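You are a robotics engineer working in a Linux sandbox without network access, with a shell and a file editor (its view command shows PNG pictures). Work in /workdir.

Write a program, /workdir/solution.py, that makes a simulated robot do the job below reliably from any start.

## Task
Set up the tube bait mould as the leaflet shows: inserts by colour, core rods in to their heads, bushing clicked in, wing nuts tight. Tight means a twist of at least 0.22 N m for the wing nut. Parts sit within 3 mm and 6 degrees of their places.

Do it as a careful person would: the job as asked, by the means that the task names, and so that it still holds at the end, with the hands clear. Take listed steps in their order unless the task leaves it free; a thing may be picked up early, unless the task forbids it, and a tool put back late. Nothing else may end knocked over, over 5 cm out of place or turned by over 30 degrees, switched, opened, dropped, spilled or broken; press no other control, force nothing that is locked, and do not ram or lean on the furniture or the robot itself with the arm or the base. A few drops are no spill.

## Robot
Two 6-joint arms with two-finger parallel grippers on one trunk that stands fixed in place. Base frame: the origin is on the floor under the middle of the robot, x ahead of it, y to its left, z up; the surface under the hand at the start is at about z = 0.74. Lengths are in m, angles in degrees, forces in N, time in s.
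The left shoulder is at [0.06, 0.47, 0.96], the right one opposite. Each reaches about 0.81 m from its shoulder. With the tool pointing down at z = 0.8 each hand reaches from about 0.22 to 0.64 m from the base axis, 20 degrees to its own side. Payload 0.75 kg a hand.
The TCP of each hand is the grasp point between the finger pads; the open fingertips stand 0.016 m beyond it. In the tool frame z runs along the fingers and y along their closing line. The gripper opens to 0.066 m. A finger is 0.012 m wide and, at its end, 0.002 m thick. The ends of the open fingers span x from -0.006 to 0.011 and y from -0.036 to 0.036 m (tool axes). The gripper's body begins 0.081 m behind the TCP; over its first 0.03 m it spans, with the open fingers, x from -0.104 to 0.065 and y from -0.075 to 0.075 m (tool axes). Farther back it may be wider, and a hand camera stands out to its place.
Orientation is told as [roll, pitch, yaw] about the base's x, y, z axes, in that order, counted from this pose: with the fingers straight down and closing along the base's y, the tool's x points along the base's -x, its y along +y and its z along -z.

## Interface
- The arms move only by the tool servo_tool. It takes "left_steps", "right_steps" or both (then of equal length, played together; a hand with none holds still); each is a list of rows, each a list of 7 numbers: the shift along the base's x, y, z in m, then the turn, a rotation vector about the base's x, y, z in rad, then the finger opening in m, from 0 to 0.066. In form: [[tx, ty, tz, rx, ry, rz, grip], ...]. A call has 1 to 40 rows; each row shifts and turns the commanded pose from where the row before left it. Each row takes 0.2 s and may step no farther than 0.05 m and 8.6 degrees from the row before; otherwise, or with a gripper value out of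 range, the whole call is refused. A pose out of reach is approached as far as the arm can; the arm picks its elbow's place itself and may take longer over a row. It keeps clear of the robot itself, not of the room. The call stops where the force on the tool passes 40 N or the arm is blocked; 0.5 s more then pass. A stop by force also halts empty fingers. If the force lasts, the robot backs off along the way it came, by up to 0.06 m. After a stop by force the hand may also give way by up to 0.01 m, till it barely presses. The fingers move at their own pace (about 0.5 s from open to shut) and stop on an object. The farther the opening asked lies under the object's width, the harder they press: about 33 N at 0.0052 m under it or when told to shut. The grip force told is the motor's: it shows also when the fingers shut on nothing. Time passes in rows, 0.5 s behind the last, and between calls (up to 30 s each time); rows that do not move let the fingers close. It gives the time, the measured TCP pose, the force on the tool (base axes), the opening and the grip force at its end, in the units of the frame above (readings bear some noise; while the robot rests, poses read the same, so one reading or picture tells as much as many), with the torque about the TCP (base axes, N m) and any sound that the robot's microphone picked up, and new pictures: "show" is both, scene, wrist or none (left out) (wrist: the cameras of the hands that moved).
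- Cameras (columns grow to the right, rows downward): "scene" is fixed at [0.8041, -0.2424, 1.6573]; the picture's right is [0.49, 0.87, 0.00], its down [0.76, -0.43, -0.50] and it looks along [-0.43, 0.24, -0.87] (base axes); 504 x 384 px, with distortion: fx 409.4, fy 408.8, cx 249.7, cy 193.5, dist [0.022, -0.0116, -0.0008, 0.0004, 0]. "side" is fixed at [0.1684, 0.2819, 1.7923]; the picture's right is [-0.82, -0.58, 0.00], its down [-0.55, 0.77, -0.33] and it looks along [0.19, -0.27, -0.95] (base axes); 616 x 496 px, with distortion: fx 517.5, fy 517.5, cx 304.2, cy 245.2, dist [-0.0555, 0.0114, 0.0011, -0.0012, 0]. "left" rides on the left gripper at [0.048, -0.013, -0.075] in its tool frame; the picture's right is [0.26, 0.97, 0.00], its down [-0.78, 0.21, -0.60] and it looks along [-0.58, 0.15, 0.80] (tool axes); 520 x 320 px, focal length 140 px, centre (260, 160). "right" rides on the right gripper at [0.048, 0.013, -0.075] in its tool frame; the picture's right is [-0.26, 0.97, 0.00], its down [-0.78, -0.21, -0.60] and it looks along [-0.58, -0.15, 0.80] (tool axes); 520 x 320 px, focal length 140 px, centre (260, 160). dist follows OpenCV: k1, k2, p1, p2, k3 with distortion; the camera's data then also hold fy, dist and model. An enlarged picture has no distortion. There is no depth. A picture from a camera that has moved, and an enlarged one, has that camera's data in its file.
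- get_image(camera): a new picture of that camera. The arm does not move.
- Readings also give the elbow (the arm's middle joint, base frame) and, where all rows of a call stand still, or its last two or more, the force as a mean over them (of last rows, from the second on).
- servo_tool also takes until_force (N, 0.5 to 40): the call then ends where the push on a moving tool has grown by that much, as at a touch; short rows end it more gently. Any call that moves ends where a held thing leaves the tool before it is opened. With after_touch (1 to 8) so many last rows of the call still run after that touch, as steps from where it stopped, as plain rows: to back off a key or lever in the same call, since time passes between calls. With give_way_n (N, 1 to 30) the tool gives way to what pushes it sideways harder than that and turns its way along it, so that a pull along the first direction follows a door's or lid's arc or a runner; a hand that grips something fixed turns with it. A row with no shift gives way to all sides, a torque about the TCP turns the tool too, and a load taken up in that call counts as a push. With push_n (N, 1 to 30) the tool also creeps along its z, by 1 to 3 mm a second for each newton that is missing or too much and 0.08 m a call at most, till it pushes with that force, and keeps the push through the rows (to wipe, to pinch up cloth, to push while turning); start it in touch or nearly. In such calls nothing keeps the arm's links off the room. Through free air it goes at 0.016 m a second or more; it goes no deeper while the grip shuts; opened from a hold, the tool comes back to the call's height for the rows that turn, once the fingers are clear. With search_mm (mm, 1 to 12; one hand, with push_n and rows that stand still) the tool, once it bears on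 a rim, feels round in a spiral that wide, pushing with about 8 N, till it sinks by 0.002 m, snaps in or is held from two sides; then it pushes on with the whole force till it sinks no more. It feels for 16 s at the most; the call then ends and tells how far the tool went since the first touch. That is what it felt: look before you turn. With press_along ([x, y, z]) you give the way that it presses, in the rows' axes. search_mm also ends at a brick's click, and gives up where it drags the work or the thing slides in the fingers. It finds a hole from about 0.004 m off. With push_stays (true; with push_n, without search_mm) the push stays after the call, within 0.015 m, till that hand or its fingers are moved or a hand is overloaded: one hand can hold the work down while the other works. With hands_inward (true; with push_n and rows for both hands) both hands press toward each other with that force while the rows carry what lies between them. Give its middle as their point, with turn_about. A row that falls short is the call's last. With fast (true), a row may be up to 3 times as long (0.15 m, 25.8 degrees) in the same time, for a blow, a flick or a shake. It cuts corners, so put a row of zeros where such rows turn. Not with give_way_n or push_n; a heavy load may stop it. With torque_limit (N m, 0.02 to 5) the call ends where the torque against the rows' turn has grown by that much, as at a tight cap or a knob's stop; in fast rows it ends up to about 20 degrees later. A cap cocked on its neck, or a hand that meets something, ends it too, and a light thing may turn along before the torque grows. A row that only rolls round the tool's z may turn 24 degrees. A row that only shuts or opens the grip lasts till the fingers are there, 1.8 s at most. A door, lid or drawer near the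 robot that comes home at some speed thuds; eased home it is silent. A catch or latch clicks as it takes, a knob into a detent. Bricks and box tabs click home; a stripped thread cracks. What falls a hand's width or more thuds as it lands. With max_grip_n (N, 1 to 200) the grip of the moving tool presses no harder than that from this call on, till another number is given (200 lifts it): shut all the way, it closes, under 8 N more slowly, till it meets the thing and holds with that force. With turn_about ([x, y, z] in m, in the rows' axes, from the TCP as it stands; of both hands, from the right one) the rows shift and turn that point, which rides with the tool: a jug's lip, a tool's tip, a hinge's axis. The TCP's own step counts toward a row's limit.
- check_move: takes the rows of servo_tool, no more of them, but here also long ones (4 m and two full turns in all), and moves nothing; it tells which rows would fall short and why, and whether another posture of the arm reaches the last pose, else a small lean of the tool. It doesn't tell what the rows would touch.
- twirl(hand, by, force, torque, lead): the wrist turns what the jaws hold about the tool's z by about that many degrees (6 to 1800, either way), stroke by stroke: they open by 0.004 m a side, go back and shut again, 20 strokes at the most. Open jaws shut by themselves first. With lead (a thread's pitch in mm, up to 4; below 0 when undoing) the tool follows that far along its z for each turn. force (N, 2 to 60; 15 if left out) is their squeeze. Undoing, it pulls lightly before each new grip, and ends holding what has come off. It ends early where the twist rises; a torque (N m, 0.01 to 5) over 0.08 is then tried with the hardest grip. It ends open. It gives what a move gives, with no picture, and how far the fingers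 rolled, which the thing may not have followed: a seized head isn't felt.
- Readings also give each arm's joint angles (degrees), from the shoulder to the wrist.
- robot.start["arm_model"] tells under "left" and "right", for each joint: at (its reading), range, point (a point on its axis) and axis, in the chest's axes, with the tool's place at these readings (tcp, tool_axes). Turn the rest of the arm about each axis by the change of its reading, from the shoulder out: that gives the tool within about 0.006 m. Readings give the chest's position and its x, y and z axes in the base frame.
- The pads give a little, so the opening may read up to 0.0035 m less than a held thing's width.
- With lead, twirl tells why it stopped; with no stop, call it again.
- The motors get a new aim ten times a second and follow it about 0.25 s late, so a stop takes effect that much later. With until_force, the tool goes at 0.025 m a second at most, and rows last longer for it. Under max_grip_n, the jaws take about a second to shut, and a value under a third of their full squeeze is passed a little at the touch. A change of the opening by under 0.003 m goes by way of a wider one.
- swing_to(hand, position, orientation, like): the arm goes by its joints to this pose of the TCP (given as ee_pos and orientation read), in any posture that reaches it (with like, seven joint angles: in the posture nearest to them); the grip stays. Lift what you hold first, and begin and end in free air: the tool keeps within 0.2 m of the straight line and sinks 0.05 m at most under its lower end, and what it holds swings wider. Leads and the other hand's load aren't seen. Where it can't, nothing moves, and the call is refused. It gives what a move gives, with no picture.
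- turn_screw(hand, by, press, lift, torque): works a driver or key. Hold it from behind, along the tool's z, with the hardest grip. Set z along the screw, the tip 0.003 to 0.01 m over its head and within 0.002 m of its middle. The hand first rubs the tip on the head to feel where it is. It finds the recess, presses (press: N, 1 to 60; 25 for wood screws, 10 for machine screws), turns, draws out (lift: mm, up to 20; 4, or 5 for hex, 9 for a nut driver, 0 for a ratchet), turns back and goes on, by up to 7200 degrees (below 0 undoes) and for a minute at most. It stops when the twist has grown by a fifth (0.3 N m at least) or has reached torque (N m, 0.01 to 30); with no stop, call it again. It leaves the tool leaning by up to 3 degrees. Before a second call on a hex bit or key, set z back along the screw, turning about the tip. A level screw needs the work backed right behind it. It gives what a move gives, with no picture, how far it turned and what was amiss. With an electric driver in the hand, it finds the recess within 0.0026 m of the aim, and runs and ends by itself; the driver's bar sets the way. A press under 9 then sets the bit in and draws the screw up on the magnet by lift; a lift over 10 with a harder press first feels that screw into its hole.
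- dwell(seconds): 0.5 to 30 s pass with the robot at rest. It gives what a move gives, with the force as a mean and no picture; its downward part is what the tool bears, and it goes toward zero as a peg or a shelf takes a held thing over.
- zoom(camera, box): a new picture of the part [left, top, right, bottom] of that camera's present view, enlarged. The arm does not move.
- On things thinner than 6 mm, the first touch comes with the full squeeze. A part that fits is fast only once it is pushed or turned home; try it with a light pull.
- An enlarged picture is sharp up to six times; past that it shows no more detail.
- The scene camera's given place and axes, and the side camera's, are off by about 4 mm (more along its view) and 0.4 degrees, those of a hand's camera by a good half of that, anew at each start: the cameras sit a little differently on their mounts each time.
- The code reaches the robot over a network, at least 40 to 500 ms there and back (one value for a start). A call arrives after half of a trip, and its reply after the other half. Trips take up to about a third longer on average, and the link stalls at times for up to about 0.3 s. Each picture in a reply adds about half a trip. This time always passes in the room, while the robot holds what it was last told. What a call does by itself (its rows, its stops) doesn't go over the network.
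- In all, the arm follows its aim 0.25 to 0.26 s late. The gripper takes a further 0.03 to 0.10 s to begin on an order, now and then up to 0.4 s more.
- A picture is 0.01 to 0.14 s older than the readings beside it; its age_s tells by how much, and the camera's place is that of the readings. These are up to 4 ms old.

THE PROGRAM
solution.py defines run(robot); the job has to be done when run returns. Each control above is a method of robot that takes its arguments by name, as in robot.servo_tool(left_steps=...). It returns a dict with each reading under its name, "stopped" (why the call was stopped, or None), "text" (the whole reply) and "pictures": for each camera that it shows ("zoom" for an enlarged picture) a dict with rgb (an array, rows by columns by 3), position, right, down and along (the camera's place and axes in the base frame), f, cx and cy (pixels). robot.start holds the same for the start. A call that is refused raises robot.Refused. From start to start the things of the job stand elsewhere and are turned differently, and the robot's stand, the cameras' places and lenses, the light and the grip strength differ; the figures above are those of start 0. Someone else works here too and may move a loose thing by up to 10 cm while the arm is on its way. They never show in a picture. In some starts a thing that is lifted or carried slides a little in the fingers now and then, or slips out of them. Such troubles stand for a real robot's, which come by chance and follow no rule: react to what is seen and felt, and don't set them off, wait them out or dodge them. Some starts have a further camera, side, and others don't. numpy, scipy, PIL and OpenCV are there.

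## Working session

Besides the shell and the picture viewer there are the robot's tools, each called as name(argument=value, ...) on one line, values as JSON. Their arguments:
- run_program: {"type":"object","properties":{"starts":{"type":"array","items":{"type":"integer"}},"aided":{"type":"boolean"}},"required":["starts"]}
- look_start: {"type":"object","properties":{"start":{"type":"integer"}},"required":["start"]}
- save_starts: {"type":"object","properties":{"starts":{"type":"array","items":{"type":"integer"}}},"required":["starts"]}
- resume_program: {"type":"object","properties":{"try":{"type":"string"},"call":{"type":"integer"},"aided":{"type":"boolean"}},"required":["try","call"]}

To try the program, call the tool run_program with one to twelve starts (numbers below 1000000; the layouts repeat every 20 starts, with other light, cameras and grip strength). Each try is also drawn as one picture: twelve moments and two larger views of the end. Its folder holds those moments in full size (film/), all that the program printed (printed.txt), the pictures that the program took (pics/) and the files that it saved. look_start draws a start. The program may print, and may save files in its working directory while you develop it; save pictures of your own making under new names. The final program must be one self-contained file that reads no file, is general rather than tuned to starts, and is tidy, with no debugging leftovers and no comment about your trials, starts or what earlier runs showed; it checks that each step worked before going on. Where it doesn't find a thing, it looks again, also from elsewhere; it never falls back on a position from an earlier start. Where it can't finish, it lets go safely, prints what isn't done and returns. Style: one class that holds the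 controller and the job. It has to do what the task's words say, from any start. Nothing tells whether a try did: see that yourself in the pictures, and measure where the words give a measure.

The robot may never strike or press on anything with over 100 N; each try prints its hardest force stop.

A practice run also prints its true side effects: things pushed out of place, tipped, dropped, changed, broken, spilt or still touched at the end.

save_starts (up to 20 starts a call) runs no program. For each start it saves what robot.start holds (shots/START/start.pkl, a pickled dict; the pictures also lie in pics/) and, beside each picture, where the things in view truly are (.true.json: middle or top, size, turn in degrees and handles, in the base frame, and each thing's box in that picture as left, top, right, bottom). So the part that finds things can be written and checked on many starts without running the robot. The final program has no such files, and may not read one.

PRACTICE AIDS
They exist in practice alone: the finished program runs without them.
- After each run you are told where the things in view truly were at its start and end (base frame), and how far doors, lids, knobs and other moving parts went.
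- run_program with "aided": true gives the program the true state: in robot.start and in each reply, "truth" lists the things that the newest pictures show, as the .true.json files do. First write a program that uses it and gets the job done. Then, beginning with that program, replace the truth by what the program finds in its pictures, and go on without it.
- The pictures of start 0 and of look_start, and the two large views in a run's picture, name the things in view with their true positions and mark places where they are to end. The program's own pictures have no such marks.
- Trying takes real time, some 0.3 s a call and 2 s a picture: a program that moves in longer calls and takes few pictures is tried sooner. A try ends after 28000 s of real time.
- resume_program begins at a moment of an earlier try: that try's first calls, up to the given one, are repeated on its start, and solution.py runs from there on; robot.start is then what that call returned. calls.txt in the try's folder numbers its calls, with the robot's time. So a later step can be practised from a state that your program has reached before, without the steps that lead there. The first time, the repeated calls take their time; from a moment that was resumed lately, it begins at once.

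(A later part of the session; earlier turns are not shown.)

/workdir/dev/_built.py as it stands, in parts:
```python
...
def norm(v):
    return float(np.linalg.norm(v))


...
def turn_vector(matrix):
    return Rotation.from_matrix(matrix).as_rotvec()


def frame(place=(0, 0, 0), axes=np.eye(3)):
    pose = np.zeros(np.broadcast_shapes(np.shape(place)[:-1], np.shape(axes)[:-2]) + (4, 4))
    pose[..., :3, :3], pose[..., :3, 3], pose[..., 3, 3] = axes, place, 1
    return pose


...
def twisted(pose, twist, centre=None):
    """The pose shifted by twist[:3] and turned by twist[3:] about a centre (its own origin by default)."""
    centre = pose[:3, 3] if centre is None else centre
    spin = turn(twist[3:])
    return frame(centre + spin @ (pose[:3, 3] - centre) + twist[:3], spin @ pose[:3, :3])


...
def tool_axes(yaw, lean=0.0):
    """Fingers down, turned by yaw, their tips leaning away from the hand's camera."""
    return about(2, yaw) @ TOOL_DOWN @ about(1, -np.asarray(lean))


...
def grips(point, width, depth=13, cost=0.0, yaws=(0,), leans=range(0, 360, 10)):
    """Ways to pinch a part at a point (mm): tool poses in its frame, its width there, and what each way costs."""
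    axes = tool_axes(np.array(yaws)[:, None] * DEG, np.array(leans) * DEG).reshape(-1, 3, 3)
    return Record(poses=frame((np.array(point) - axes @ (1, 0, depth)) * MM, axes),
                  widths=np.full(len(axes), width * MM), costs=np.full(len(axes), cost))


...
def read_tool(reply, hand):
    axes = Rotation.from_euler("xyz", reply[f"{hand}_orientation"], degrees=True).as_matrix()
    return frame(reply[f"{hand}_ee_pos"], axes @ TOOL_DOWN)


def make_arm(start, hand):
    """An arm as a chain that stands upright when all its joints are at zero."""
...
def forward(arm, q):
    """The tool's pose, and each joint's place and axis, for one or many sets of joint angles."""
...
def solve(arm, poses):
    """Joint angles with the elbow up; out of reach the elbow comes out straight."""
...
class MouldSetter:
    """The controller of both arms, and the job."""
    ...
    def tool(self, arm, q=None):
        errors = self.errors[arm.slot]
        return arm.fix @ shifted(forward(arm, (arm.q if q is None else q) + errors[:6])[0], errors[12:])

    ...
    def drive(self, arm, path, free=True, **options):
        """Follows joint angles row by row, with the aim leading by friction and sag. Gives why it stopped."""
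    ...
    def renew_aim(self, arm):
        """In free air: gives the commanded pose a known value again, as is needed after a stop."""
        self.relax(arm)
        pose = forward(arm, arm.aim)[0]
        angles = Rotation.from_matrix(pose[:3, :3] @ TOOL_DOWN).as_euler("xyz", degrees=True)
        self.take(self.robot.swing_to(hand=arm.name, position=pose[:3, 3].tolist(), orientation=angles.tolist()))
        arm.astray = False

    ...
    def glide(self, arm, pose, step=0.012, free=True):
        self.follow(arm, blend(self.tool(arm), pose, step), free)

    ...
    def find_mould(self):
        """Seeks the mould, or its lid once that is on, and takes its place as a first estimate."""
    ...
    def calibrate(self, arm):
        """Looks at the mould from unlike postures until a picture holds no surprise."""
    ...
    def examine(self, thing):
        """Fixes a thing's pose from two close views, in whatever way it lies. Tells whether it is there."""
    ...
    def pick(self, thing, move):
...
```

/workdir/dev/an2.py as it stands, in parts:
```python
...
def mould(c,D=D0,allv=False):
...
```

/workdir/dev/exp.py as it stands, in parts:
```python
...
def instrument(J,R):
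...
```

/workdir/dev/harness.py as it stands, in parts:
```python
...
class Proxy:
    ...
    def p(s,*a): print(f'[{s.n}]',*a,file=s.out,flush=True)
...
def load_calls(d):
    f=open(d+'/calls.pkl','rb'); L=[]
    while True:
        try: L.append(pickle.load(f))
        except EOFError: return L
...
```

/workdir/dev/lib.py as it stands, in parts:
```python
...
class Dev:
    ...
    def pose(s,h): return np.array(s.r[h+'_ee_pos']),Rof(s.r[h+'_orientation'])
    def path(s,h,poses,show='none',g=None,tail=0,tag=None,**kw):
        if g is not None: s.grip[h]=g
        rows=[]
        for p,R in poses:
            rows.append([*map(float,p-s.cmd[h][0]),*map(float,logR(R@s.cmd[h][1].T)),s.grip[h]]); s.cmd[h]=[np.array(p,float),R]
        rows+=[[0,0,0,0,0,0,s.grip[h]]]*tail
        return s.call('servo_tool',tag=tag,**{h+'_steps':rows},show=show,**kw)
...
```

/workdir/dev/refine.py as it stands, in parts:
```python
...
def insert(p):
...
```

```bash
cd /workdir && grep -v "overlook" runs/031_start101/log.txt | cut -c1-170 | sed -n 1,70p
```

```text
[9]    mould left 7.6 0.82 542 [435.7  -0.3 777.3] -0.85
[12]    mould left 7.2 0.81 487 [437.7   0.4 777.7] -0.34
[16]    mould left 2.8 0.82 422 [438.2   0.2 777.5] -0.27
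[19] calibrated left True [-0.2  0.2 -0.2  0.6 -0.7 -1.7] [438.    0.4 777.5]
[22]    mould right 19.6 0.80 570 [440.6   1.3 777.5] 0.07
[25]    mould right 4.1 0.82 487 [438.6  -0.  777.4] -0.16
[32] calibrated right True [ 0.4  0.1 -0.4 -0.4 -1.4  4.3] [439.6   0.9 777.4]
[156] examine lid True 0.85>0.83>0.83 n1 [488.1 291.  783.9] moved [ 0.2 -0.3  0.8] z [ 0.01 -0.    1.  ] tint [0.02 0.01]
[161] examine rod True 0.84>0.73>0.73 n2 [ 481.4 -265.2  766.8] moved [-1.5 -0.3  0.4] z [ 1.   -0.01  0.01] tint [0.05 0.06]
[165] examine rod True 0.83>0.74>0.74 n2 [ 481.2 -227.4  766.2] moved [-1.4 -0.8  0.7] z [1. 0. 0.] tint [0.06 0.05]
[169] examine rod True 0.82>0.75>0.75 n2 [ 482.1 -340.9  766. ] moved [-1.2  0.4  7.2] z [ 1.    0.01 -0.01] tint [0.06 0.06]
[173] examine rod True 0.81>0.71>0.71 n3 [ 481.1 -189.2  766.2] moved [-1.5 -0.8  0.5] z [ 1.  0. -0.] tint [0.05 0.06]
[177] examine rod True 0.81>0.71>0.71 n3 [ 482.  -303.   766.1] moved [-1.5 -0.6  8.2] z [ 1.  0. -0.] tint [0.06 0.05]
[182] examine nut True 0.83>0.75>0.75 n2 [363.6 335.1 768.8] moved [-0.6 -1.2  2. ] z [0. 0. 1.] tint [0.35 0.41]
[186] examine nut True 0.81>0.74>0.74 n2 [519.5 145.9 769.4] moved [-1.9 -2.4  3.2] z [0.01 0.01 1.  ] tint [0.38 0.45]
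[191] examine insert True 0.85>0.75>0.75 n2 [ 385.  -275.2  759.7] moved [0.2 0.4 0.4] z [ 0. -0.  1.] tint [0.82 0.06]
[195] examine insert True 0.86>0.77>0.77 n2 [ 400.3 -370.7  760. ] moved [-0.  -0.9 -0.8] z [-0.    0.01  1.  ] tint [0.5  0.54]
[199] examine insert True 0.85>0.76>0.76 n2 [ 281.2 -178.9  759.1] moved [-1.  -1.1  0.2] z [-0.02  0.    1.  ] tint [-0.3   0.38]
[203] examine insert True 0.82>0.50>0.74 n6 [ 315.9 -306.5  759.3] moved [ 1.1 -1.7  4.4] z [-0.  0.  1.] tint [-0.46 -0.36]
[207] examine insert True 0.77>0.73>0.73 n2 [ 359.7 -224.3  759.3] moved [-0.6 -0.9  1.1] z [-0.02  0.    1.  ] tint [ 0.07 -0.39]
[213] examine bushing True 0.72>0.65>0.65 n12 [ 429.7 -131.1  763.1] moved [-1.6  0.3 -0.8] z [ 0.   -0.01  1.  ] tint [0.51 0.54]
[217] examine pin True 0.75>0.68>0.68 n3 [542.3  -3.8 765.5] moved [-3.1 -0.1  4.4] z [-0.01  0.    1.  ] tint [-0.06  0.08]
[221] examine pin True 0.74>0.17>0.73 n8 [690.6 -33.9 741.9] moved [-13.5   4.8  -8.1] z [-0.79  0.05  0.61] tint [0.29 0.26]
[226] examine washer True 0.84>0.53>0.74 n2 [363.8 274.8 761. ] moved [-0.8 -1.1  5.3] z [ 0.01 -0.02  1.  ] tint [-0.02 -0.02]
[230] examine washer True 0.78>0.45>0.73 n2 [364.3 225.  761.3] moved [ 2.2 -2.1  3.1] z [-0.02 -0.01  1.  ] tint [-0.02 -0.02]
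[230] mat [[237.9, 398.0], [244.0, -400.6], [582.2, -398.0], [576.0, 400.6]]
[230] CHECKPOINT 411.7 cpu 100 01:58:32
[230]    misfit [285.6  50.6 -36.4]mm [ -2.82 -52.27   0.  ]deg
[230] PRINT Trying again: no way to take the guide pin.
[230] RECOVER
[234] examine pin False 0.73>0.00>0.55 n9 [690.6 -33.9 741.9] moved [0. 0. 0.] z [-0.79  0.05  0.61] tint [0.29 0.26]
[245] PRINT Trying again: no place to look from.
[245] RECOVER
[250] examine pin False 0.55>0.40>0.47 n13 [690.6 -33.9 741.9] moved [0. 0. 0.] z [-0.79  0.05  0.61] tint [0.29 0.26]
[263] PRINT Trying again: no place to look from.
[263] RECOVER
[267] examine pin False 0.47>0.41>0.52 n13 [690.6 -33.9 741.9] moved [0. 0. 0.] z [-0.79  0.05  0.61] tint [0.29 0.26]
[277] PRINT Trying again: no place to look from.
[277] RECOVER
[281] examine pin False 0.52>0.41>0.47 n13 [690.6 -33.9 741.9] moved [0. 0. 0.] z [-0.79  0.05  0.61] tint [0.29 0.26]
[297] examine pin False 0.73>0.34>0.48 n11 [635.4 122.2 752. ] moved [0. 0. 0.] z [-0.27 -0.96 -0.01] tint [0.04 0.04]
[301] examine pin False 0.71>0.28>0.45 n8 [627.   92.1 751.1] moved [0. 0. 0.] z [-0.28 -0.96  0.  ] tint [0.04 0.04]
[305] examine pin False 0.70>0.05>0.27 n11 [696.   37.9 749. ] moved [0. 0. 0.] z [-0.23 -0.97 -0.01] tint [0.03 0.04]
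[305] PRINT Trying again: no place to look from.
[305] RECOVER
[309] examine pin False 0.47>0.11>0.55 n8 [690.6 -33.9 741.9] moved [0. 0. 0.] z [-0.79  0.05  0.61] tint [0.29 0.26]
[320] PRINT Trying again: no place to look from.
[320] RECOVER
[325] examine pin False 0.55>0.40>0.51 n13 [690.6 -33.9 741.9] moved [0. 0. 0.] z [-0.79  0.05  0.61] tint [0.29 0.26]
[339] examine pin False 0.65>0.33>0.54 n13 [684.7 -12.6 755.3] moved [0. 0. 0.] z [-0.02 -1.    0.  ] tint [0.04 0.05]
[343] examine pin False 0.65>0.01>0.33 n12 [685.5  13.3 756. ] moved [0. 0. 0.] z [-0.07 -1.    0.01] tint [0.04 0.05]
[348] examine pin False 0.64>0.18>0.44 n14 [649.3  92.5 759.9] moved [0. 0. 0.] z [-0.25 -0.97  0.  ] tint [0.04 0.04]
[352] examine pin True 0.63>0.14>0.71 n8 [673.8 -47.6 756.3] moved [-7.9 -5.9 -3.9] z [ 0.77 -0.27 -0.58] tint [0.29 0.26]
[352]    misfit [268.8  36.9 -22.1]mm [-16.96 -51.93   0.  ]deg
[352] PRINT Trying again: no way to take the guide pin.
[352] RECOVER
[356] examine pin True 0.71>0.66>0.66 n4 [672.3 -43.9 760.9] moved [-1.6  3.7  4.6] z [ 0.83 -0.23 -0.51] tint [0.17 0.14]
[356]    misfit [267.3  40.6 -17.5]mm [-16.15 -57.38   0.  ]deg
[356] PRINT Trying again: no way to take the guide pin.
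[356] RECOVER
[360] examine pin False 0.66>0.25>0.41 n14 [672.3 -43.9 760.9] moved [0. 0. 0.] z [ 0.83 -0.23 -0.51] tint [0.17 0.14]
[380] examine pin False 0.71>0.34>0.49 n14 [640.   74.7 763.8] moved [0. 0. 0.] z [-0.02 -0.01  1.  ] tint [0.04 0.04]
[384] examine pin False 0.70>0.19>0.39 n15 [685.1 -29.3 762.2] moved [0. 0. 0.] z [-0.04 -1.    0.  ] tint [0.05 0.05]
[384] PRINT Trying again: no place to look from.
[384] RECOVER
[388] examine pin False 0.41>0.25>0.44 n13 [672.3 -43.9 760.9] moved [0. 0. 0.] z [ 0.83 -0.23 -0.51] tint [0.17 0.14]
[408] examine pin False 0.71>0.36>0.49 n13 [640.9  74.  761.9] moved [0. 0. 0.] z [-0.02 -0.01  1.  ] tint [0.04 0.04]
[408] PRINT Trying again: no place to look from.
[408] RECOVER
[412] examine pin False 0.44>0.24>0.44 n14 [672.3 -43.9 760.9] moved [0. 0. 0.] z [ 0.83 -0.23 -0.51] tint [0.17 0.14]
```

```bash
cd /workdir && awk '/PICK lid/{f=1} f' runs/031_start116/log.txt | cut -c1-190 | head -40; echo; awk '/PICK lid/{f=1} f' runs/031_start106/log.txt | cut -c1-190 | head -50
```

```text
[838] PICK lid left [487.2 286.6 784.9] cam 15 yaw -60 tilt 0
[842]    match 0.82 [-1.   0.5 -0.3]mm [ 0.03 -0.01 -0.11]deg
[849]    load [0.81, 0.41, 0.53, 0.81] [ 0.2 -0.5 -0.1]mm [ 0.23 -0.49  0.03]deg w 27.4
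[849] SEAT left cam 15 yaw -60 tilt 0
[851]    mould left None 0.86 49 [435.9  -2.8 776.9] -0.07
[851] PRINT Trying again: the mould is not seen where it was.
[851] RECOVER
[851] SEAT left cam 15 yaw -60 tilt 0
[853]    mould left None 0.85 47 [435.9  -2.8 776.9] -0.07
[853] PRINT Trying again: the mould is not seen where it was.
[853] RECOVER
[853] SEAT left cam 15 yaw -60 tilt 0
[855]    mould left None 0.87 45 [435.9  -2.8 776.9] -0.07
[855] PRINT Trying again: the mould is not seen where it was.
[855] RECOVER
[856]     servo_tool stopped: stopped in row 6 (left hand): the force on the tool passed its limit at 40 N (the readings are from after the stop); the commanded pose is now the measured one 
[856] PRINT Trying again: the left arm stopped: stopped in row 6 (left hand): the force on the tool passed its limit at 40 N (the readings are from after the stop); the commanded pose is now
[856] SEAT left cam 15 yaw -60 tilt 0
[857]     swing_to stopped: None | stops so far: 1, the hardest at 40 N
[858]     servo_tool stopped: None | stops so far: 1, the hardest at 40 N
[859]    mould left None 0.87 48 [435.9  -2.8 776.9] -0.07
[859] PRINT Trying again: the mould is not seen where it was.
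[859] RECOVER
[859] SEAT left cam 15 yaw -60 tilt 0
[860]     servo_tool stopped: None | stops so far: 1, the hardest at 40 N
[861]    mould left None 0.83 44 [435.9  -2.8 776.9] -0.07
[861] PRINT Trying again: the mould is not seen where it was.
[861] RECOVER
[861] SEAT left cam 15 yaw -60 tilt 0
[862]     servo_tool stopped: None | stops so far: 1, the hardest at 40 N
[863]    mould left None 0.87 47 [435.9  -2.8 776.9] -0.07
[863] PRINT Trying again: the mould is not seen where it was.
[863] RECOVER
[864]     servo_tool stopped: stopped in row 6 (left hand): the force on the tool passed its limit at 40 N (the readings are from after the stop); the commanded pose is now the measured one 
[864] PRINT Trying again: the left arm stopped: stopped in row 6 (left hand): the force on the tool passed its limit at 40 N (the readings are from after the stop); the commanded pose is now
[864] SEAT left cam 15 yaw -60 tilt 0
[865]     swing_to stopped: None | stops so far: 2, the hardest at 40 N
[866]     servo_tool stopped: None | stops so far: 2, the hardest at 40 N
[867]    mould left None 0.85 52 [435.9  -2.8 776.9] -0.07
[867] PRINT Trying again: the mould is not seen where it was.

[886] PICK lid left [584.9 284.9 786.6] cam 30 yaw -60 tilt 0
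[887]     servo_tool stopped: None | stops so far: 1
[888]     servo_tool stopped: None | stops so far: 1
[890]     servo_tool stopped: None | stops so far: 1
[890]    match 0.81 [ 0.5 -0.3 -0.7]mm [-0.16 -0.08 -0.18]deg
[891]     servo_tool stopped: None | stops so far: 1
[892]     servo_tool stopped: None | stops so far: 1
[893]     servo_tool stopped: None | stops so far: 1
[894]     servo_tool stopped: None | stops so far: 1
[895]    load [0.76, 0.76, 0.76, 0.76] [ 0.6  0.3 -0.2]mm [-0.12 -0.51  0.35]deg w 27.2
[895] SEAT left cam 29 yaw -59 tilt -0
[896]     servo_tool stopped: None | stops so far: 1
[897]    mould left None 0.81 43 [526.6  -8.8 776.9] 1.03
[897] PRINT Trying again: the mould is not seen where it was.
[897] RECOVER
[897] SEAT left cam 29 yaw -59 tilt -0
[898]     servo_tool stopped: None | stops so far: 1
[899]    mould left None 0.79 42 [526.6  -8.8 776.9] 1.03
[899] PRINT Trying again: the mould is not seen where it was.
[899] RECOVER
[899] SEAT left cam 29 yaw -59 tilt -0
[900]     servo_tool stopped: None | stops so far: 1
[901]    mould left None 0.80 43 [526.6  -8.8 776.9] 1.03
[901] PRINT Trying again: the mould is not seen where it was.
[901] RECOVER
[902]     servo_tool stopped: stopped in row 6 (left hand): the force on the tool passed its limit at 40 N (the readings are from after the stop); the commanded pose is now the measured one 
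[902] PRINT Trying again: the left arm stopped: stopped in row 6 (left hand): the force on the tool passed its limit at 40 N (the readings are from after the stop); the commanded pose is now
[902] SEAT left cam 29 yaw -59 tilt -0
[903]     swing_to stopped: None | stops so far: 2, the hardest at 40 N
[904]     servo_tool stopped: None | stops so far: 2, the hardest at 40 N
[905]    mould left None 0.74 39 [526.6  -8.8 776.9] 1.03
[905] PRINT Trying again: the mould is not seen where it was.
[905] RECOVER
[905] SEAT left cam 29 yaw -59 tilt -0
[906]     servo_tool stopped: None | stops so far: 2, the hardest at 40 N
[907]    mould left None 0.79 42 [526.6  -8.8 776.9] 1.03
[907] PRINT Trying again: the mould is not seen where it was.
[907] RECOVER
[907] SEAT left cam 29 yaw -59 tilt -0
[908]     servo_tool stopped: None | stops so far: 2, the hardest at 40 N
[909]    mould left None 0.80 43 [526.6  -8.8 776.9] 1.03
[909] PRINT Trying again: the mould is not seen where it was.
[909] RECOVER
[910]     servo_tool stopped: stopped in row 6 (left hand): the force on the tool passed its limit at 40 N (the readings are from after the stop); the commanded pose is now the measured one 
[910] PRINT Trying again: the left arm stopped: stopped in row 6 (left hand): the force on the tool passed its limit at 40 N (the readings are from after the stop); the commanded pose is now
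[910] SEAT left cam 29 yaw -59 tilt -0
[911]     swing_to stopped: None | stops so far: 3, the hardest at 40 N
[912]     servo_tool stopped: None | stops so far: 3, the hardest at 40 N
[913]    mould left None 0.73 39 [526.6  -8.8 776.9] 1.03
[913] PRINT Trying again: the mould is not seen where it was.
```

```bash
cd /workdir && ls runs/031_start116/o | grep -E "^08[45]" ; python v/m.py v/a.png 2 1 runs/031_start116/o/0851_mould.jpg runs/031_start116/o/0855_mould.jpg runs/031_start106/o/0897_mould.jpg runs/031_start106/o/0901_mould.jpg; cat v/m.py; sed -n 1,60p dev/harness.py
```

```text
0849_load_lid.jpg
0851_mould.jpg
0853_mould.jpg
0855_mould.jpg
0859_mould.jpg
#!/usr/bin/env python3
"""montage: m.py out.png cols scale files..."""
import sys
from PIL import Image, ImageDraw
out,cols,sc=sys.argv[1],int(sys.argv[2]),float(sys.argv[3])
ims=[Image.open(f).convert('RGB') for f in sys.argv[4:]]
w=int(max(i.width for i in ims)*sc);h=int(max(i.height for i in ims)*sc)
W=Image.new('RGB',(w*cols,h*((len(ims)+cols-1)//cols)))
for k,(i,f) in enumerate(zip(ims,sys.argv[4:])):
    i=i.resize((int(i.width*sc),int(i.height*sc)),Image.LANCZOS)
    ImageDraw.Draw(i).text((3,3),f.split('/')[-1][:-4],fill=(255,255,0))
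    W.paste(i,((k%cols)*w,(k//cols)*h))
W.save(out)
"""Development wrapper: logs every call, keeps checkpoints, replays logs offline."""
from core import *
import json
class Proxy:
    def __init__(s,robot,n0=0):
        s.robot=robot; s.start=robot.start; s.Refused=getattr(robot,'Refused',RuntimeError); s.n=n0
        s.f=open('calls.pkl','wb'); pickle.dump(('start',{},robot.start),s.f); s.out=open('log.txt','w'); s.last=robot.start
    def p(s,*a): print(f'[{s.n}]',*a,file=s.out,flush=True)
    def __getattr__(s,name):
        def f(**kw):
            r=getattr(s.robot,name)(**kw); s.n+=1
            pickle.dump((name,kw,{**r,'pictures':{c:{k:v for k,v in q.items() if k!='rgb'} for c,q in r.get('pictures',{}).items()}},s.n),s.f); s.f.flush()
            if 'left_ee_pos' in r: s.last=r
            t=[l for l in r['text'].split('\n') if l and not l.startswith(('clock','left_','right_','chest','left joints','right joints'))]
            if name!='zoom' and (r['stopped'] or t): s.p('   ',name,'stopped:',r['stopped'],'|',' / '.join(t)[:400])
            return r
        return f
def true_things(start):
    out={}
    for f in glob.glob(f'/workdir/shots/{start%20}/pics/*.true.json'):
        for t in json.load(open(f))['things']: out[(t['name'],tuple(t['centre']))]=t
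    return list(out.values())
def start_number(): return int(os.getcwd().rsplit('start',1)[1].split('_')[0])
def true_mould(start):
    rods=sorted(t['centre'] for t in true_things(start) if t['name']=='core rod')
    w=sorted(t['centre'] for t in true_things(start) if 'washer' in t['name'])
    return frame([w[0][0]+.075,min(a[1] for a in w)-.225,.777])
def load_calls(d):
    f=open(d+'/calls.pkl','rb'); L=[]
    while True:
        try: L.append(pickle.load(f))
        except EOFError: return L
def load_shot(d,n,L=None):
    L=L or load_calls(d); c=L[n]; cam,p=list(c[2]['pictures'].items())[0]
    if 'rgb' not in p: p=dict(p,rgb=np.array(Image.open(sorted(glob.glob(d+'/pics/*zoom.png'))[sum(x[0]=='zoom' for x in L[:n])]).convert('RGB')))
    return make_shot(p),c[1].get('camera',cam)
def rectify(shot,origin,u,v,ur,vr,res=0.0001,grid_mm=5,gain=1):
    us=np.arange(*ur,res*1000); vs=np.arange(*vr,res*1000)
    P=origin+(us[None,:,None]*u+vs[:,None,None]*v)*MM
    im=np.clip(sample(shot.rgb,pixels(shot,P)).astype(float)*gain,0,255).astype(np.uint8).copy()
    for a in np.arange(np.ceil(ur[0]/grid_mm)*grid_mm,ur[1],grid_mm):
        k=int(round((a-ur[0])/res/1000)); im[::5,min(k,im.shape[1]-1)]=(255,255,0); cv2.putText(im,'%d'%a,(k,10),0,.35,(255,255,0))
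    for a in np.arange(np.ceil(vr[0]/grid_mm)*grid_mm,vr[1],grid_mm):
        k=int(round((a-vr[0])/res/1000)); im[min(k,im.shape[0]-1),::5]=(255,255,0); cv2.putText(im,'%d'%a,(0,k),0,.35,(255,255,0))
    return im
```

View /workdir/v/a.png

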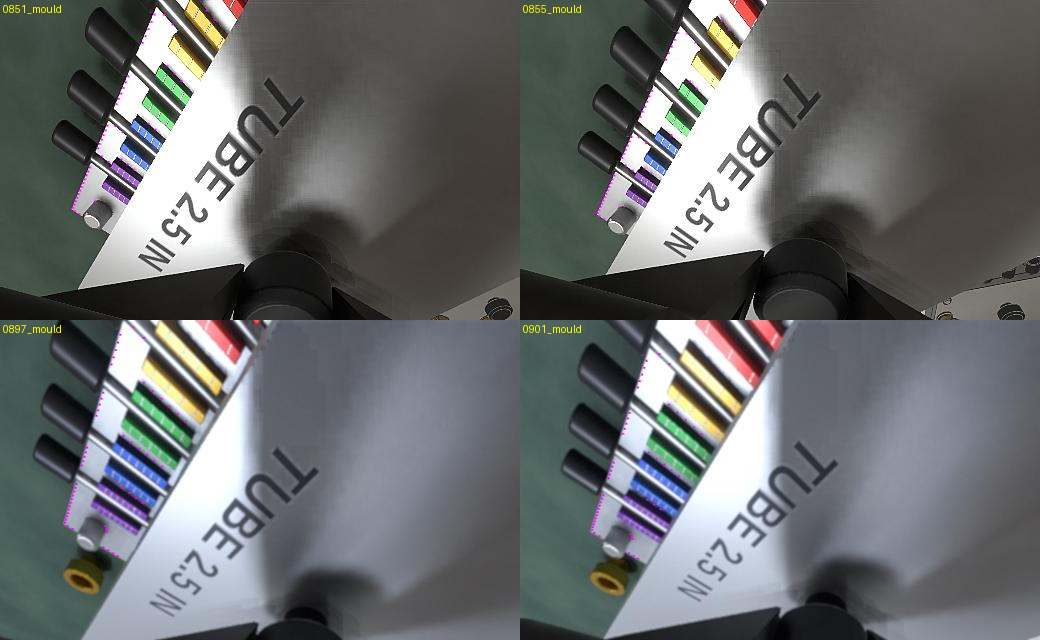

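```bash
cd /workdir/dev && cat > t30.py <<'E'
from harness import *
L=load_calls('/workdir/runs/031_start116')
for n in range(849,860):
    c=L[n]; r=c[2]
    if c[0]=='zoom': continue
    rows=c[1].get('left_steps')
    print(n,c[0],r['left_ee_pos'],r['left_orientation'],r['left_force'],r['left_joint angles'],r['stopped'] and r['stopped'][:40])
    if rows and n==856: print(np.round(np.array(rows)[:12,:6],3))
print(L[856][2]['text'])
E
python t30.py
```

```text
850 servo_tool [0.4644, 0.0278, 0.9066] [2.8, -14.6, -63.3] [-9.9, 10.0, -6.1] [47.1, 43.7, 0.0, 53.3, 1.4, 68.3, -16.2] None
852 servo_tool [0.4626, 0.0298, 0.8948] [2.4, -13.9, -62.4] [-1.8, 1.8, -3.1] [47.1, 44.1, 0.0, 54.5, 1.4, 67.4, -15.4] None
854 servo_tool [0.4617, 0.0298, 0.8934] [2.1, -13.8, -62.8] [3.6, -4.9, -4.1] [47.1, 44.2, 0.0, 54.8, 1.8, 67.3, -16.1] None
856 servo_tool [0.468, 0.0741, 0.8609] [1.0, -7.8, -58.4] [-7.3, 5.3, -5.5] [43.8, 44.0, 0.0, 60.6, 1.1, 67.6, -14.9] stopped in row 6 (left hand): the force 
[[-0.     0.    -0.001  0.     0.002 -0.002]
 [ 0.002  0.005  0.011 -0.005 -0.006  0.012]
 [ 0.004  0.011  0.004  0.008  0.     0.018]
 [ 0.005  0.016  0.007  0.006  0.006  0.031]
 [ 0.005  0.022  0.009  0.008  0.008  0.043]
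 [ 0.004  0.028  0.01   0.009  0.011  0.053]
 [ 0.002  0.033  0.011  0.01   0.013  0.063]
 [-0.001  0.037  0.011  0.011  0.015  0.07 ]
 [-0.005  0.039  0.011  0.011  0.017  0.076]
 [-0.009  0.04   0.009  0.011  0.018  0.08 ]
 [-0.014  0.039  0.008  0.011  0.019  0.082]
 [-0.018  0.037  0.005  0.01   0.02   0.083]]
857 swing_to [0.4685, 0.0759, 0.8595] [0.8, -7.6, -58.3] [7.1, -5.6, -6.5] [43.6, 44.0, 0.0, 60.8, 1.2, 67.6, -15.1] None
858 servo_tool [0.4618, 0.0309, 0.8921] [2.3, -13.7, -63.0] [0.3, -0.1, -5.5] [47.1, 44.1, 0.0, 55.1, 1.6, 67.0, -16.2] None
clock: 1505.9
left_ee_pos: [0.468, 0.0741, 0.8609]
left_orientation: [1.0, -7.8, -58.4]
left_force: [-7.3, 5.3, -5.5]
left_ft_torque: [0.21, 0.14, -0.03]
left_width: 0.0274
left_grasp_force: 22.8
left_joint angles: [43.8, 44.0, 0.0, 60.6, 1.1, 67.6, -14.9]
left_elbow: [0.2402, 0.2959, 1.1333]
right_ee_pos: [0.2969, -0.4611, 1.0003]
right_orientation: [3.3, 0.4, -3.8]
right_force: [1.4, -0.3, -0.1]
right_ft_torque: [-0.01, 0.04, 0.0]
right_width: 0.0188
right_grasp_force: 0.2
right_joint angles: [-0.6, -21.8, 0.0, 123.5, 3.3, 78.5, 2.5]
right_elbow: [0.0032, -0.4703, 1.2598]
left joints allow a turn about the tool's z of: [160.0, -190.0]
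chest position: [0.0001, -0.0, 0.9599]
chest axes: [[1.0, 0.0001, -0.0001], [-0.0001, 1.0, 0.0], [0.0001, 0.0, 1.0]]
stops so far: 1, the hardest at 40 N
stopped in row 6 (left hand): the force on the tool passed its limit at 40 N (the readings are from after the stop); the commanded pose is now the measured one
```

View /workdir/runs/031_start116/film.png

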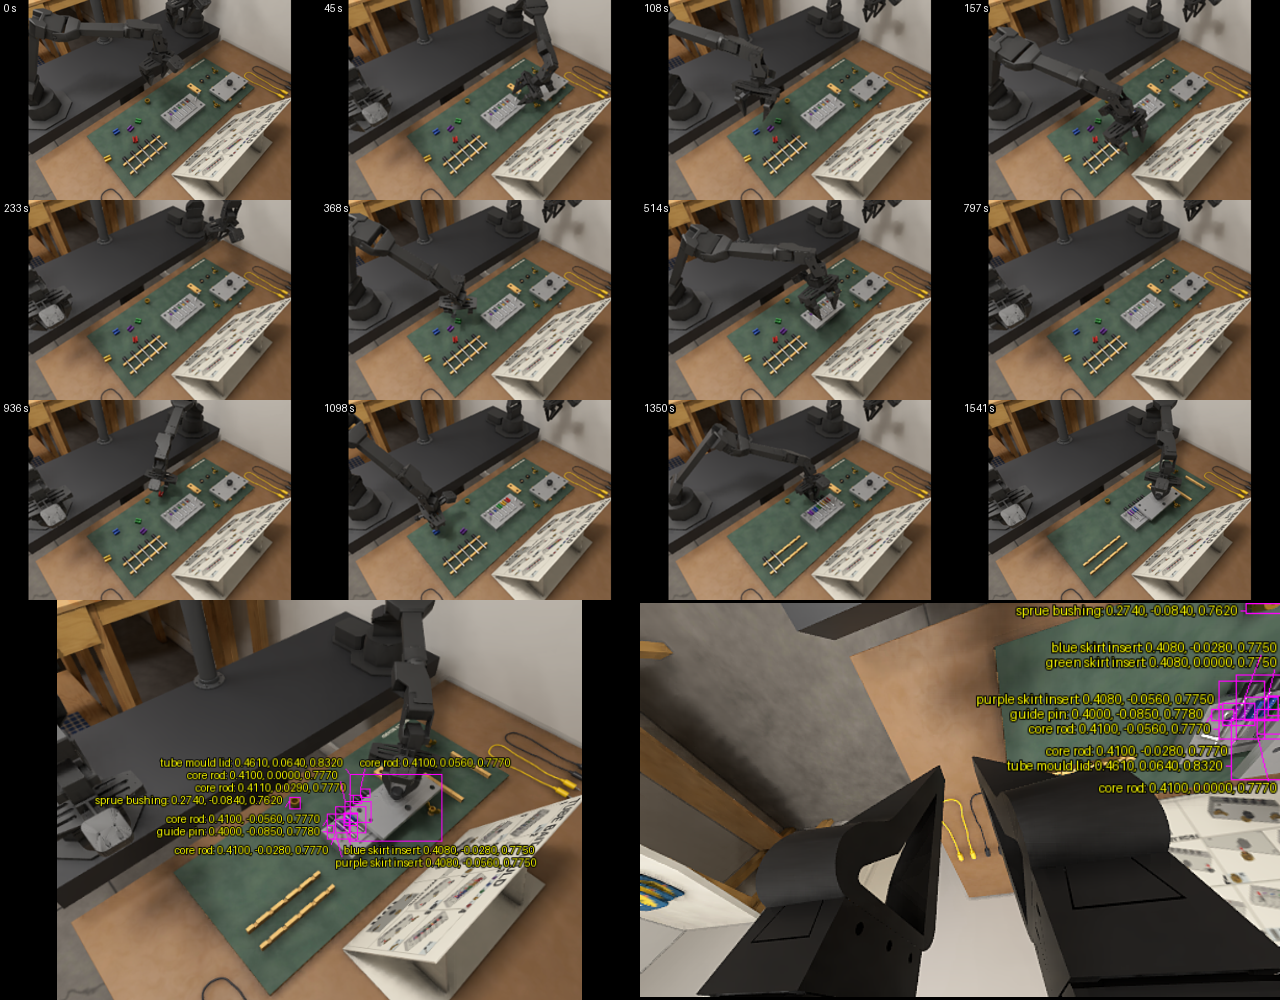

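```bash
cd /workdir/dev && cat > t31.py <<'E'
from harness import *
import sys
def show(d,a,b):
    L=load_calls('/workdir/runs/'+d); arm=make_arm(L[0][2],'left'); cmd=None
    for n,c in enumerate(L):
        r=c[2]
        if c[0]=='zoom' or n>b: continue
        if c[0]=='swing_to' and c[1]['hand']=='left':
            cmd=frame(c[1]['position'],Rotation.from_euler('xyz',c[1]['orientation'],degrees=True).as_matrix()@TOOL_DOWN)
        rows=c[1].get('left_steps')
        if rows and cmd is not None:
            for row in rows: cmd=twisted(cmd,np.array(row[:6]))
        if r.get('stopped'): cmd=read_tool(r,'left')
        if n>=a and (rows or c[0]=='swing_to'):
            q=solve(arm,read_tool(r,'left')); qa=solve(arm,cmd); T=read_tool(r,'left')
            print(n,len(rows or []),'q',(q/DEG).round(1)[:3],'aim-q',((qa-q)/DEG).round(1)[:5],'r',round(norm(T[:2,3]-arm.shoulder[:2]),3),'z',round(T[2,3],3),r['left_force'],r['left_width'],(r['stopped'] or '')[:20])
show(sys.argv[1],int(sys.argv[2]),int(sys.argv[3]))
E
python t31.py 031_start116 843 866; echo; python t31.py 031_start106 890 935; grep -n "PICK lid" -A12 ../runs/031_start108/log.txt | cut -c1-200
```

```text
843 4 q [-19.6  28.5 103.2] aim-q [ 0.2 -0.6  0.2 -0.2 -0.1] r 0.459 z 0.802 [1.4, 1.0, 2.2] 0.037 
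844 1 q [-19.3  28.5 103.2] aim-q [ 0.3 -2.2  0.3 -0.  -0.1] r 0.459 z 0.802 [6.5, -2.5, -2.6] 0.037 
845 1 q [-19.5  28.5 103.2] aim-q [ 0.  -2.2  0.3  0.1 -0. ] r 0.459 z 0.802 [5.1, -0.8, -4.6] 0.037 
846 3 q [-19.6  28.4 103.3] aim-q [ 0.3 -1.3 -0.2 -0.2  0.1] r 0.458 z 0.802 [-3.5, 1.5, 0.3] 0.0274 
847 3 q [-19.6  27.4 102.9] aim-q [ 0.2 -3.  -0.9  0.2  0.4] r 0.459 z 0.811 [0.9, -1.1, -13.0] 0.0274 
848 5 q [-19.6  23.7 101.8] aim-q [ 0.1 -2.9 -1.1  0.2  0.3] r 0.459 z 0.842 [1.4, 0.1, -11.9] 0.0274 
850 13 q [-47.1  43.7  53.2] aim-q [ 0.1 -1.8 -0.   0.2 -0.6] r 0.599 z 0.907 [-9.9, 10.0, -6.1] 0.0274 
852 3 q [-47.1  44.1  54.6] aim-q [ 0.2 -1.7  0.4 -0.4 -0.6] r 0.597 z 0.895 [-1.8, 1.8, -3.1] 0.0274 
854 3 q [-47.1  44.1  54.8] aim-q [ 0.2 -2.4  0.2 -0.  -0.6] r 0.596 z 0.893 [3.6, -4.9, -4.1] 0.0274 
856 21 q [-43.8  44.   60.7] aim-q [0. 0. 0. 0. 0.] r 0.569 z 0.861 [-7.3, 5.3, -5.5] 0.0274 stopped in row 6 (le
857 0 q [-43.6  44.   60.8] aim-q [ 0.  -2.6 -0.1  0.2 -0.3] r 0.568 z 0.86 [7.1, -5.6, -6.5] 0.0274 
858 5 q [-47.   44.   55.2] aim-q [ 0.  -1.6 -1.1 -0.1 -0.3] r 0.595 z 0.892 [0.3, -0.1, -5.5] 0.0274 
860 3 q [-47.   44.1  55.3] aim-q [-0.  -1.6 -1.4  0.   0.4] r 0.595 z 0.891 [-1.2, 0.2, -6.9] 0.0274 
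862 3 q [-47.   44.   54.9] aim-q [-0.  -1.5 -1.3  0.2 -0.1] r 0.594 z 0.893 [-7.1, 6.9, -7.4] 0.0274 
864 21 q [-43.8  43.8  60.1] aim-q [0. 0. 0. 0. 0.] r 0.569 z 0.865 [-8.5, 6.0, -5.6] 0.0274 stopped in row 6 (le
865 0 q [-43.7  43.9  60. ] aim-q [ 0.  -2.5 -0.4  0.2 -0.3] r 0.569 z 0.865 [6.7, -7.1, -6.3] 0.0274 
866 5 q [-47.1  43.9  54.5] aim-q [ 0.  -1.4 -1.  -0.2 -0.6] r 0.597 z 0.897 [-6.0, 6.2, -7.0] 0.0274 

890 4 q [-12.9  38.   86. ] aim-q [-0.  -0.5  0.2 -0.8 -0.7] r 0.545 z 0.813 [1.1, -0.1, 2.2] 0.0365 
891 4 q [-12.9  40.1  86.1] aim-q [-0.1 -0.6  0.4 -0.9 -0.8] r 0.545 z 0.795 [-0.8, 0.1, 2.6] 0.0365 
892 3 q [-12.9  40.1  86.1] aim-q [-0.1 -1.3 -0.1 -0.7 -0.4] r 0.545 z 0.795 [1.1, 0.6, 0.5] 0.0272 
893 3 q [-12.9  39.5  85.3] aim-q [-0.1 -3.4 -0.3 -0.8 -0.9] r 0.547 z 0.803 [3.5, -0.8, -11.7] 0.0272 
894 5 q [-12.8  36.6  84.1] aim-q [-0.1 -3.5 -0.6 -0.2 -0.8] r 0.548 z 0.833 [2.5, -0.8, -12.2] 0.0272 
896 12 q [-38.2  46.1  53.3] aim-q [-0.3 -1.3 -0.6  0.1 -1.2] r 0.645 z 0.9 [-12.0, 9.2, -6.2] 0.0271 
898 3 q [-38.1  46.6  54.2] aim-q [-0.4 -1.1 -0.3  0.2 -0.9] r 0.644 z 0.89 [0.5, -0.3, -2.6] 0.0271 
900 3 q [-38.3  46.8  54.1] aim-q [-0.3 -1.2 -1.   0.2 -0.7] r 0.643 z 0.887 [-10.8, 8.2, -6.6] 0.0271 
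902 21 q [-36.2  46.6  59.9] aim-q [0. 0. 0. 0. 0.] r 0.614 z 0.851 [-5.7, 3.5, -4.3] 0.0271 stopped in row 6 (le
903 0 q [-36.4  46.6  59.7] aim-q [-0.1 -2.  -0.3 -0.2 -0.9] r 0.615 z 0.851 [0.1, 0.5, -5.1] 0.0271 
904 4 q [-38.6  46.8  54.3] aim-q [ 0.  -1.2 -1.2 -0.4 -0.6] r 0.644 z 0.887 [-9.1, 6.7, -5.8] 0.0271 
906 3 q [-38.3  46.8  53.9] aim-q [ 0.1 -1.8 -1.   0.  -0.5] r 0.644 z 0.889 [-8.2, 5.4, -6.4] 0.0271 
908 3 q [-38.3  46.8  53.9] aim-q [ 0.1 -2.8 -0.3 -0.2 -0.4] r 0.645 z 0.889 [7.2, -5.6, -7.5] 0.0271 
910 21 q [-36.   46.6  59.6] aim-q [0. 0. 0. 0. 0.] r 0.616 z 0.853 [-9.2, 5.9, -4.8] 0.0271 stopped in row 6 (le
911 0 q [-36.2  46.7  59.4] aim-q [ 0.2 -2.  -0.4 -0.3 -0.7] r 0.617 z 0.853 [2.9, -3.0, -6.4] 0.0271 
912 4 q [-38.5  46.8  54.3] aim-q [ 0.1 -1.1 -1.3 -0.5 -0.5] r 0.644 z 0.887 [-8.4, 6.9, -5.1] 0.0271 
914 3 q [-38.2  46.8  53.8] aim-q [ 0.1 -2.2 -0.9 -0.  -0.7] r 0.644 z 0.889 [-5.5, 4.8, -8.0] 0.0271 
916 4 q [-33.5  48.8  50.3] aim-q [-0.3 -1.1 -1.4 -0.5 -0.1] r 0.649 z 0.888 [-12.2, 8.1, -5.8] 0.0271 
918 15 q [-45.   52.   43.9] aim-q [-0.1 -1.2 -1.  -0.2 -0.6] r 0.664 z 0.89 [-11.4, 11.3, -5.9] 0.0271 
919 4 q [-45.   52.9  47.7] aim-q [ 0.2 -0.8 -0.9 -0.6 -0.3] r 0.664 z 0.862 [-0.5, -0.6, -3.1] 0.0271 
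921 4 q [-45.   54.3  48.5] aim-q [ 0.1 -1.2 -0.3 -0.6 -0.6] r 0.665 z 0.844 [0.4, -1.2, -2.5] 0.0271 
923 2 q [-45.   54.7  49. ] aim-q [ 0.1 -0.9 -1.1 -0.   0.1] r 0.664 z 0.838 [-3.4, 3.1, -3.4] 0.0271 
924 1 q [-44.9  55.   48.5] aim-q [ 0.  -1.2 -1.4 -0.1 -0.2] r 0.664 z 0.836 [-6.0, 5.9, -3.3] 0.0271 
925 1 q [-45.   55.   48.1] aim-q [-0.1 -2.8 -1.  -0.5 -0.5] r 0.664 z 0.838 [-1.0, 0.9, -9.4] 0.0271 
926 3 q [-45.   55.2  48.6] aim-q [-0.1 -1.1 -0.6 -0.3 -0.5] r 0.665 z 0.834 [-4.6, 5.1, -1.9] 0.0271 
927 3 q [-45.   55.2  48.7] aim-q [-0.1 -0.8 -0.4  0.  -0.6] r 0.666 z 0.834 [-0.2, 0.9, 1.8] 0.0272 
928 25 q [-45.   55.1  48.9] aim-q [ 0.  -2.6 -0.3  0.2 -0.7] r 0.665 z 0.834 [3.1, -2.3, -7.6] 0.0271 
929 25 q [-44.9  55.   49.2] aim-q [-0.1 -2.7 -0.3  0.1 -0.3] r 0.665 z 0.834 [12.4, -13.1, -4.3] 0.0275 
930 25 q [-45.   54.8  49.6] aim-q [-0.1 -2.6 -0.3 -0.2 -0.2] r 0.665 z 0.834 [9.6, -9.1, -4.8] 0.0275 
931 25 q [-44.9  54.7  50. ] aim-q [-0.2 -2.7 -0.5  0.2 -0.4] r 0.663 z 0.832 [9.6, -9.2, -4.2] 0.0275 
932 25 q [-44.9  55.4  49.7] aim-q [-0.2 -3.1 -0.1 -0.2 -0.7] r 0.663 z 0.826 [10.4, -11.9, -7.7] 0.0272 
933 25 q [-44.8  55.9  50.2] aim-q [-0.3 -3.2 -0.3  0.3 -0.7] r 0.662 z 0.819 [12.4, -10.8, -7.9] 0.0273 
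934 25 q [-44.8  56.3  50.7] aim-q [-0.3 -3.  -0.5  0.2 -0.4] r 0.662 z 0.812 [8.2, -7.6, -8.8] 0.0273 
935 25 q [-44.9  56.5  50.8] aim-q [-0.2 -2.7 -0.5 -0.1 -0.4] r 0.663 z 0.81 [10.0, -9.6, -4.8] 0.0272 
232:[806] PICK lid left [551.8 287.7 771.2] cam 10 yaw 41 tilt 0
233-[810]    match 0.82 [-0.1 -0.2  0.1]mm [ 0.16 -0.09  0.12]deg
234-[815]    load [0.77, 0.78, 0.78, 0.43] [ 0.6 -0.4 -0.4]mm [ 0.37 -0.24  0.3 ]deg w 27.5
235-[815] SEAT left cam 10 yaw -45 tilt 0
236-[820]    load [0.81, 0.82, 0.81, 0.47] [-0.2  0.2  0.5]mm [-0.14  0.22 -0.19]deg w 27.5
237-[822]    load [0.81, 0.81, 0.82, 0.47] [0.  0.  0.1]mm [-0.04  0.04  0.01]deg w 27.5
238-[826]    settle left [-0.4 -0.6  1.4] calls 4
239-[833]    sink [0.4, 0.6, 26.6] (3, -0.1, -0.1, 22.9) (3, 1.4, -0.3, 18.0) (3, -0.2, 0.8, 11.5) (3, -0.1, 0.4, 7.2) (3, 1.2, -0.4, 6.9) (25, -0.3, 1.3, 1.9) (25, 0.0, 0.5, 0.5)
240-[837]    mould left 0.7 0.59 85 [432.3   0.9 776.9] -0.02
241-[841] examine lid True 0.82>0.84>0.84 n1 [431.7   1.1 797.8] moved [-0.4  0.2  0.1] z [ 0. -0.  1.] tint [-0.03 -0.02]
242-[841]    misfit [-0.6 -0.3  0.2]mm [ 0.01  0.22 -0.05]deg
243-[841] DONE 12 lid
244-[841] CHECKPOINT 1311.7 cpu 289 02:25:34
```

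```bash
cd /workdir/dev && cat > t32.py <<'E'
from harness import *
import sys
def track(d,hand='left'):
    L=load_calls('/workdir/runs/'+d); arm=make_arm(L[0][2],hand); cmd=None; out={}; prev=None
    for n,c in enumerate(L):
        r=c[2]
        if c[0]=='zoom': continue
        if c[0]=='swing_to' and c[1]['hand']==hand:
            cmd=frame(c[1]['position'],Rotation.from_euler('xyz',c[1]['orientation'],degrees=True).as_matrix()@TOOL_DOWN)
        rows=c[1].get(hand+'_steps'); A=[]
        if rows and cmd is not None:
            for row in rows: cmd=twisted(cmd,np.array(row[:6])); A.append(solve(arm,cmd))
        q=solve(arm,read_tool(r,hand))
        if A: out[n]=Record(q0=prev,q=q,aims=np.array(A),r=r,T=read_tool(r,hand),arm=arm,stopped=r['stopped'])
        if r.get('stopped') and rows: cmd=read_tool(r,hand)
        prev=q
    return out
if __name__=='__main__':
    o=track('031_start116')
    for n in (856,): print((o[n].q0/DEG).round(1)); print((o[n].aims[:7]/DEG).round(1)); print((o[n].q/DEG).round(1))
    # all shoulder lifts: lag against wrist radius, loaded (width 27) or not
    import glob
    rows=[]
    for d in sorted(glob.glob('/workdir/runs/031*'))+sorted(glob.glob('/workdir/runs/030*')):
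        for hand in HANDS:
            for n,m in track(os.path.basename(d),hand).items():
                if m.stopped or len(m.aims)<2: continue
                w=m.r[hand+'_width']; lid=hand=='left' and abs(w-.0273)<.0006 and m.r['left_grasp_force']>10
                if m.aims[-1,1]<m.aims[-2,1] and m.aims[-1,1]-m.q[1]<-1.2*DEG:
                    P=forward(m.arm,m.q)[1]; rows.append((lid,norm(P[5,:2]-P[0,:2]),norm(m.T[:2,3]-P[0,:2]),(m.aims[-1,1]-m.q[1])/DEG,(m.q[1]-m.q0[1])/DEG))
    R=np.array(rows); U=R[(R[:,0]==0)&(R[:,4]<-.3)]
    for a in np.arange(.2,.6,.04):
        k=(U[:,1]>=a)&(U[:,1]<a+.04)
        if k.any(): print('free rw %.2f n %d lag %.2f min %.2f'%(a,k.sum(),np.median(U[k,3]),U[k,3].min()))
    print(R[(R[:,0]==1)&(R[:,4]<-.1)][:,1:].round(2))
E
python t32.py
```

```text
[-47.1  44.1  54.8  -1.8  67.2  16. ]
[[-46.8  41.8  55.1  -2.   66.7  16.4]
 [-46.3  40.4  55.5  -1.8  67.1  16.1]
 [-45.5  39.3  56.7  -1.4  67.4  15.8]
 [-44.1  37.3  58.8  -1.3  67.8  15.4]
 [-42.2  34.7  61.6  -1.2  68.2  14.8]
 [-39.8  31.4  65.1  -1.   68.8  14. ]
 [-37.   27.6  69.2  -0.8  69.5  13.2]]
[-43.8  44.   60.7  -1.1  67.6  14.9]
free rw 0.20 n 30 lag -1.36 min -1.58
free rw 0.24 n 22 lag -1.39 min -1.82
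free rw 0.28 n 47 lag -1.40 min -2.13
free rw 0.32 n 97 lag -1.46 min -2.12
free rw 0.36 n 165 lag -1.73 min -2.35
free rw 0.40 n 137 lag -1.81 min -2.33
free rw 0.44 n 197 lag -1.99 min -2.65
free rw 0.48 n 214 lag -2.08 min -2.79
free rw 0.52 n 431 lag -2.24 min -3.55
free rw 0.56 n 150 lag -2.38 min -3.89
[[  0.48   0.55  -3.44  -0.64]
 [  0.48   0.55  -3.45  -2.87]
 [  0.57   0.66  -2.62  -0.14]
 [  0.57   0.66  -2.58  -0.22]
 [  0.51   0.53  -3.21  -0.69]
 [  0.51   0.53  -3.29  -2.66]
 [  0.42   0.46  -2.64  -1.07]
 [  0.43   0.46  -2.76  -3.37]
 [  0.42   0.46  -2.47  -0.98]
 [  0.42   0.46  -2.63  -3.5 ]
 [  0.42   0.46  -3.05  -1.02]
 [  0.42   0.46  -2.88  -3.68]
 [  0.42   0.46  -3.11  -1.04]
 [  0.42   0.46  -3.02  -3.54]
 [  0.46   0.48  -2.7   -0.89]
 [  0.46   0.48  -2.74  -3.05]
 [  0.46   0.48  -2.55  -2.01]
 [  0.46   0.49  -2.83  -0.81]
 [  0.47   0.49  -2.82  -3.02]
 [  0.47   0.5   -2.15  -1.38]
 [  0.5    0.53  -2.26  -1.  ]
 [  0.41   0.45  -1.94 -16.54]
 [  0.44   0.37  -1.94  -3.52]
 [  0.32   0.31  -1.57 -23.04]
 [  0.49   0.53  -2.24  -2.01]
 [  0.41   0.45  -1.7  -17.17]
 [  0.4    0.33  -1.84 -14.17]
 [  0.49   0.53  -2.42  -1.67]
 [  0.46   0.47  -2.35  -7.05]
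 [  0.58   0.62  -2.34  -0.2 ]
 [  0.49   0.53  -3.11  -0.89]
 [  0.49   0.53  -3.29  -2.88]
 [  0.45   0.5   -2.75 -11.61]
 [  0.46   0.48  -2.72  -8.97]
 [  0.24   0.24  -1.32 -42.55]
 [  0.52   0.55  -2.85  -1.32]
 [  0.45   0.5   -2.69 -15.66]
 [  0.41   0.45  -2.47 -16.25]
 [  0.24   0.24  -1.45 -46.21]
 [  0.24   0.24  -1.41 -39.03]
 [  0.44   0.37  -2.48  -3.58]
 [  0.32   0.32  -1.85 -24.36]
 [  0.24   0.24  -1.37 -18.43]
 [  0.42   0.46  -2.71 -16.12]
 [  0.36   0.34  -2.02 -14.79]
 [  0.46   0.48  -2.48  -6.46]]
```

```bash
cd /workdir/dev && cat > x_lid.py <<'E'
from harness import *
import exp
def run(robot):
    R=Proxy(robot); J=MouldSetter(R); exp.instrument(J,R); arm=J.arms[0]
    J.find_mould(); J.calibrate(arm)
    step=J.steps[12]; t=Record(kind=step.kind,pose=frame(J.mould.pose[:3,3]*(1,1,0)+(.05,.29,.763)),score=0,tint=np.zeros(2),local=None,sure=False)
    J.examine(t); J.things.append(t); step.thing=t
    hold=step.kind.grips.poses[np.argmin([norm(turn_vector((t.pose@h)[:3,:3]@tool_axes(-45*DEG,15*DEG).T)) for h in step.kind.grips.poses])]
    J.pick(t,Record(arm=arm,hold=hold,width=step.kind.grips.widths[0]))
    def show(tag):
        P=forward(arm,arm.q)[1]; T=J.tool(arm)
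        R.p(tag,'q',(arm.q/DEG).round(1)[:3],'lag',((arm.aim-arm.q)/DEG).round(1)[1:3],'rw %.3f r %.3f z %.3f'%(norm(P[5,:2]-P[0,:2]),norm(T[:2,3]-P[0,:2]),T[2,3]),J.reply['left_force'])
    for r in (.54,.57,.60,.63,.66):
        d=np.array([np.cos(-48*DEG),np.sin(-48*DEG),0]); p=arm.shoulder*(1,1,0)+r*d+(0,0,.93)
        try:
            if r==.54: J.fly(arm,frame(p,tool_axes(-48*DEG,20*DEG)))
            else: J.glide(arm,frame(p,tool_axes(-48*DEG,20*DEG)))
        except RuntimeError as e: R.p(e); break
        show('at'); q0=arm.q.copy()
        for k in range(1,7):
            s=J.drive(arm,[q0-np.array([0,k*.8*DEG,0,0,0,0])]*2,False); show(' up')
            if s: break
        if arm.astray: J.renew_aim(arm)
    R.p('END')
E
cd .. && cat > solution.py <<'E'
import sys
sys.path.insert(0,'/workdir/dev')
from x_lid import run
E
```

```text
(no output)
```

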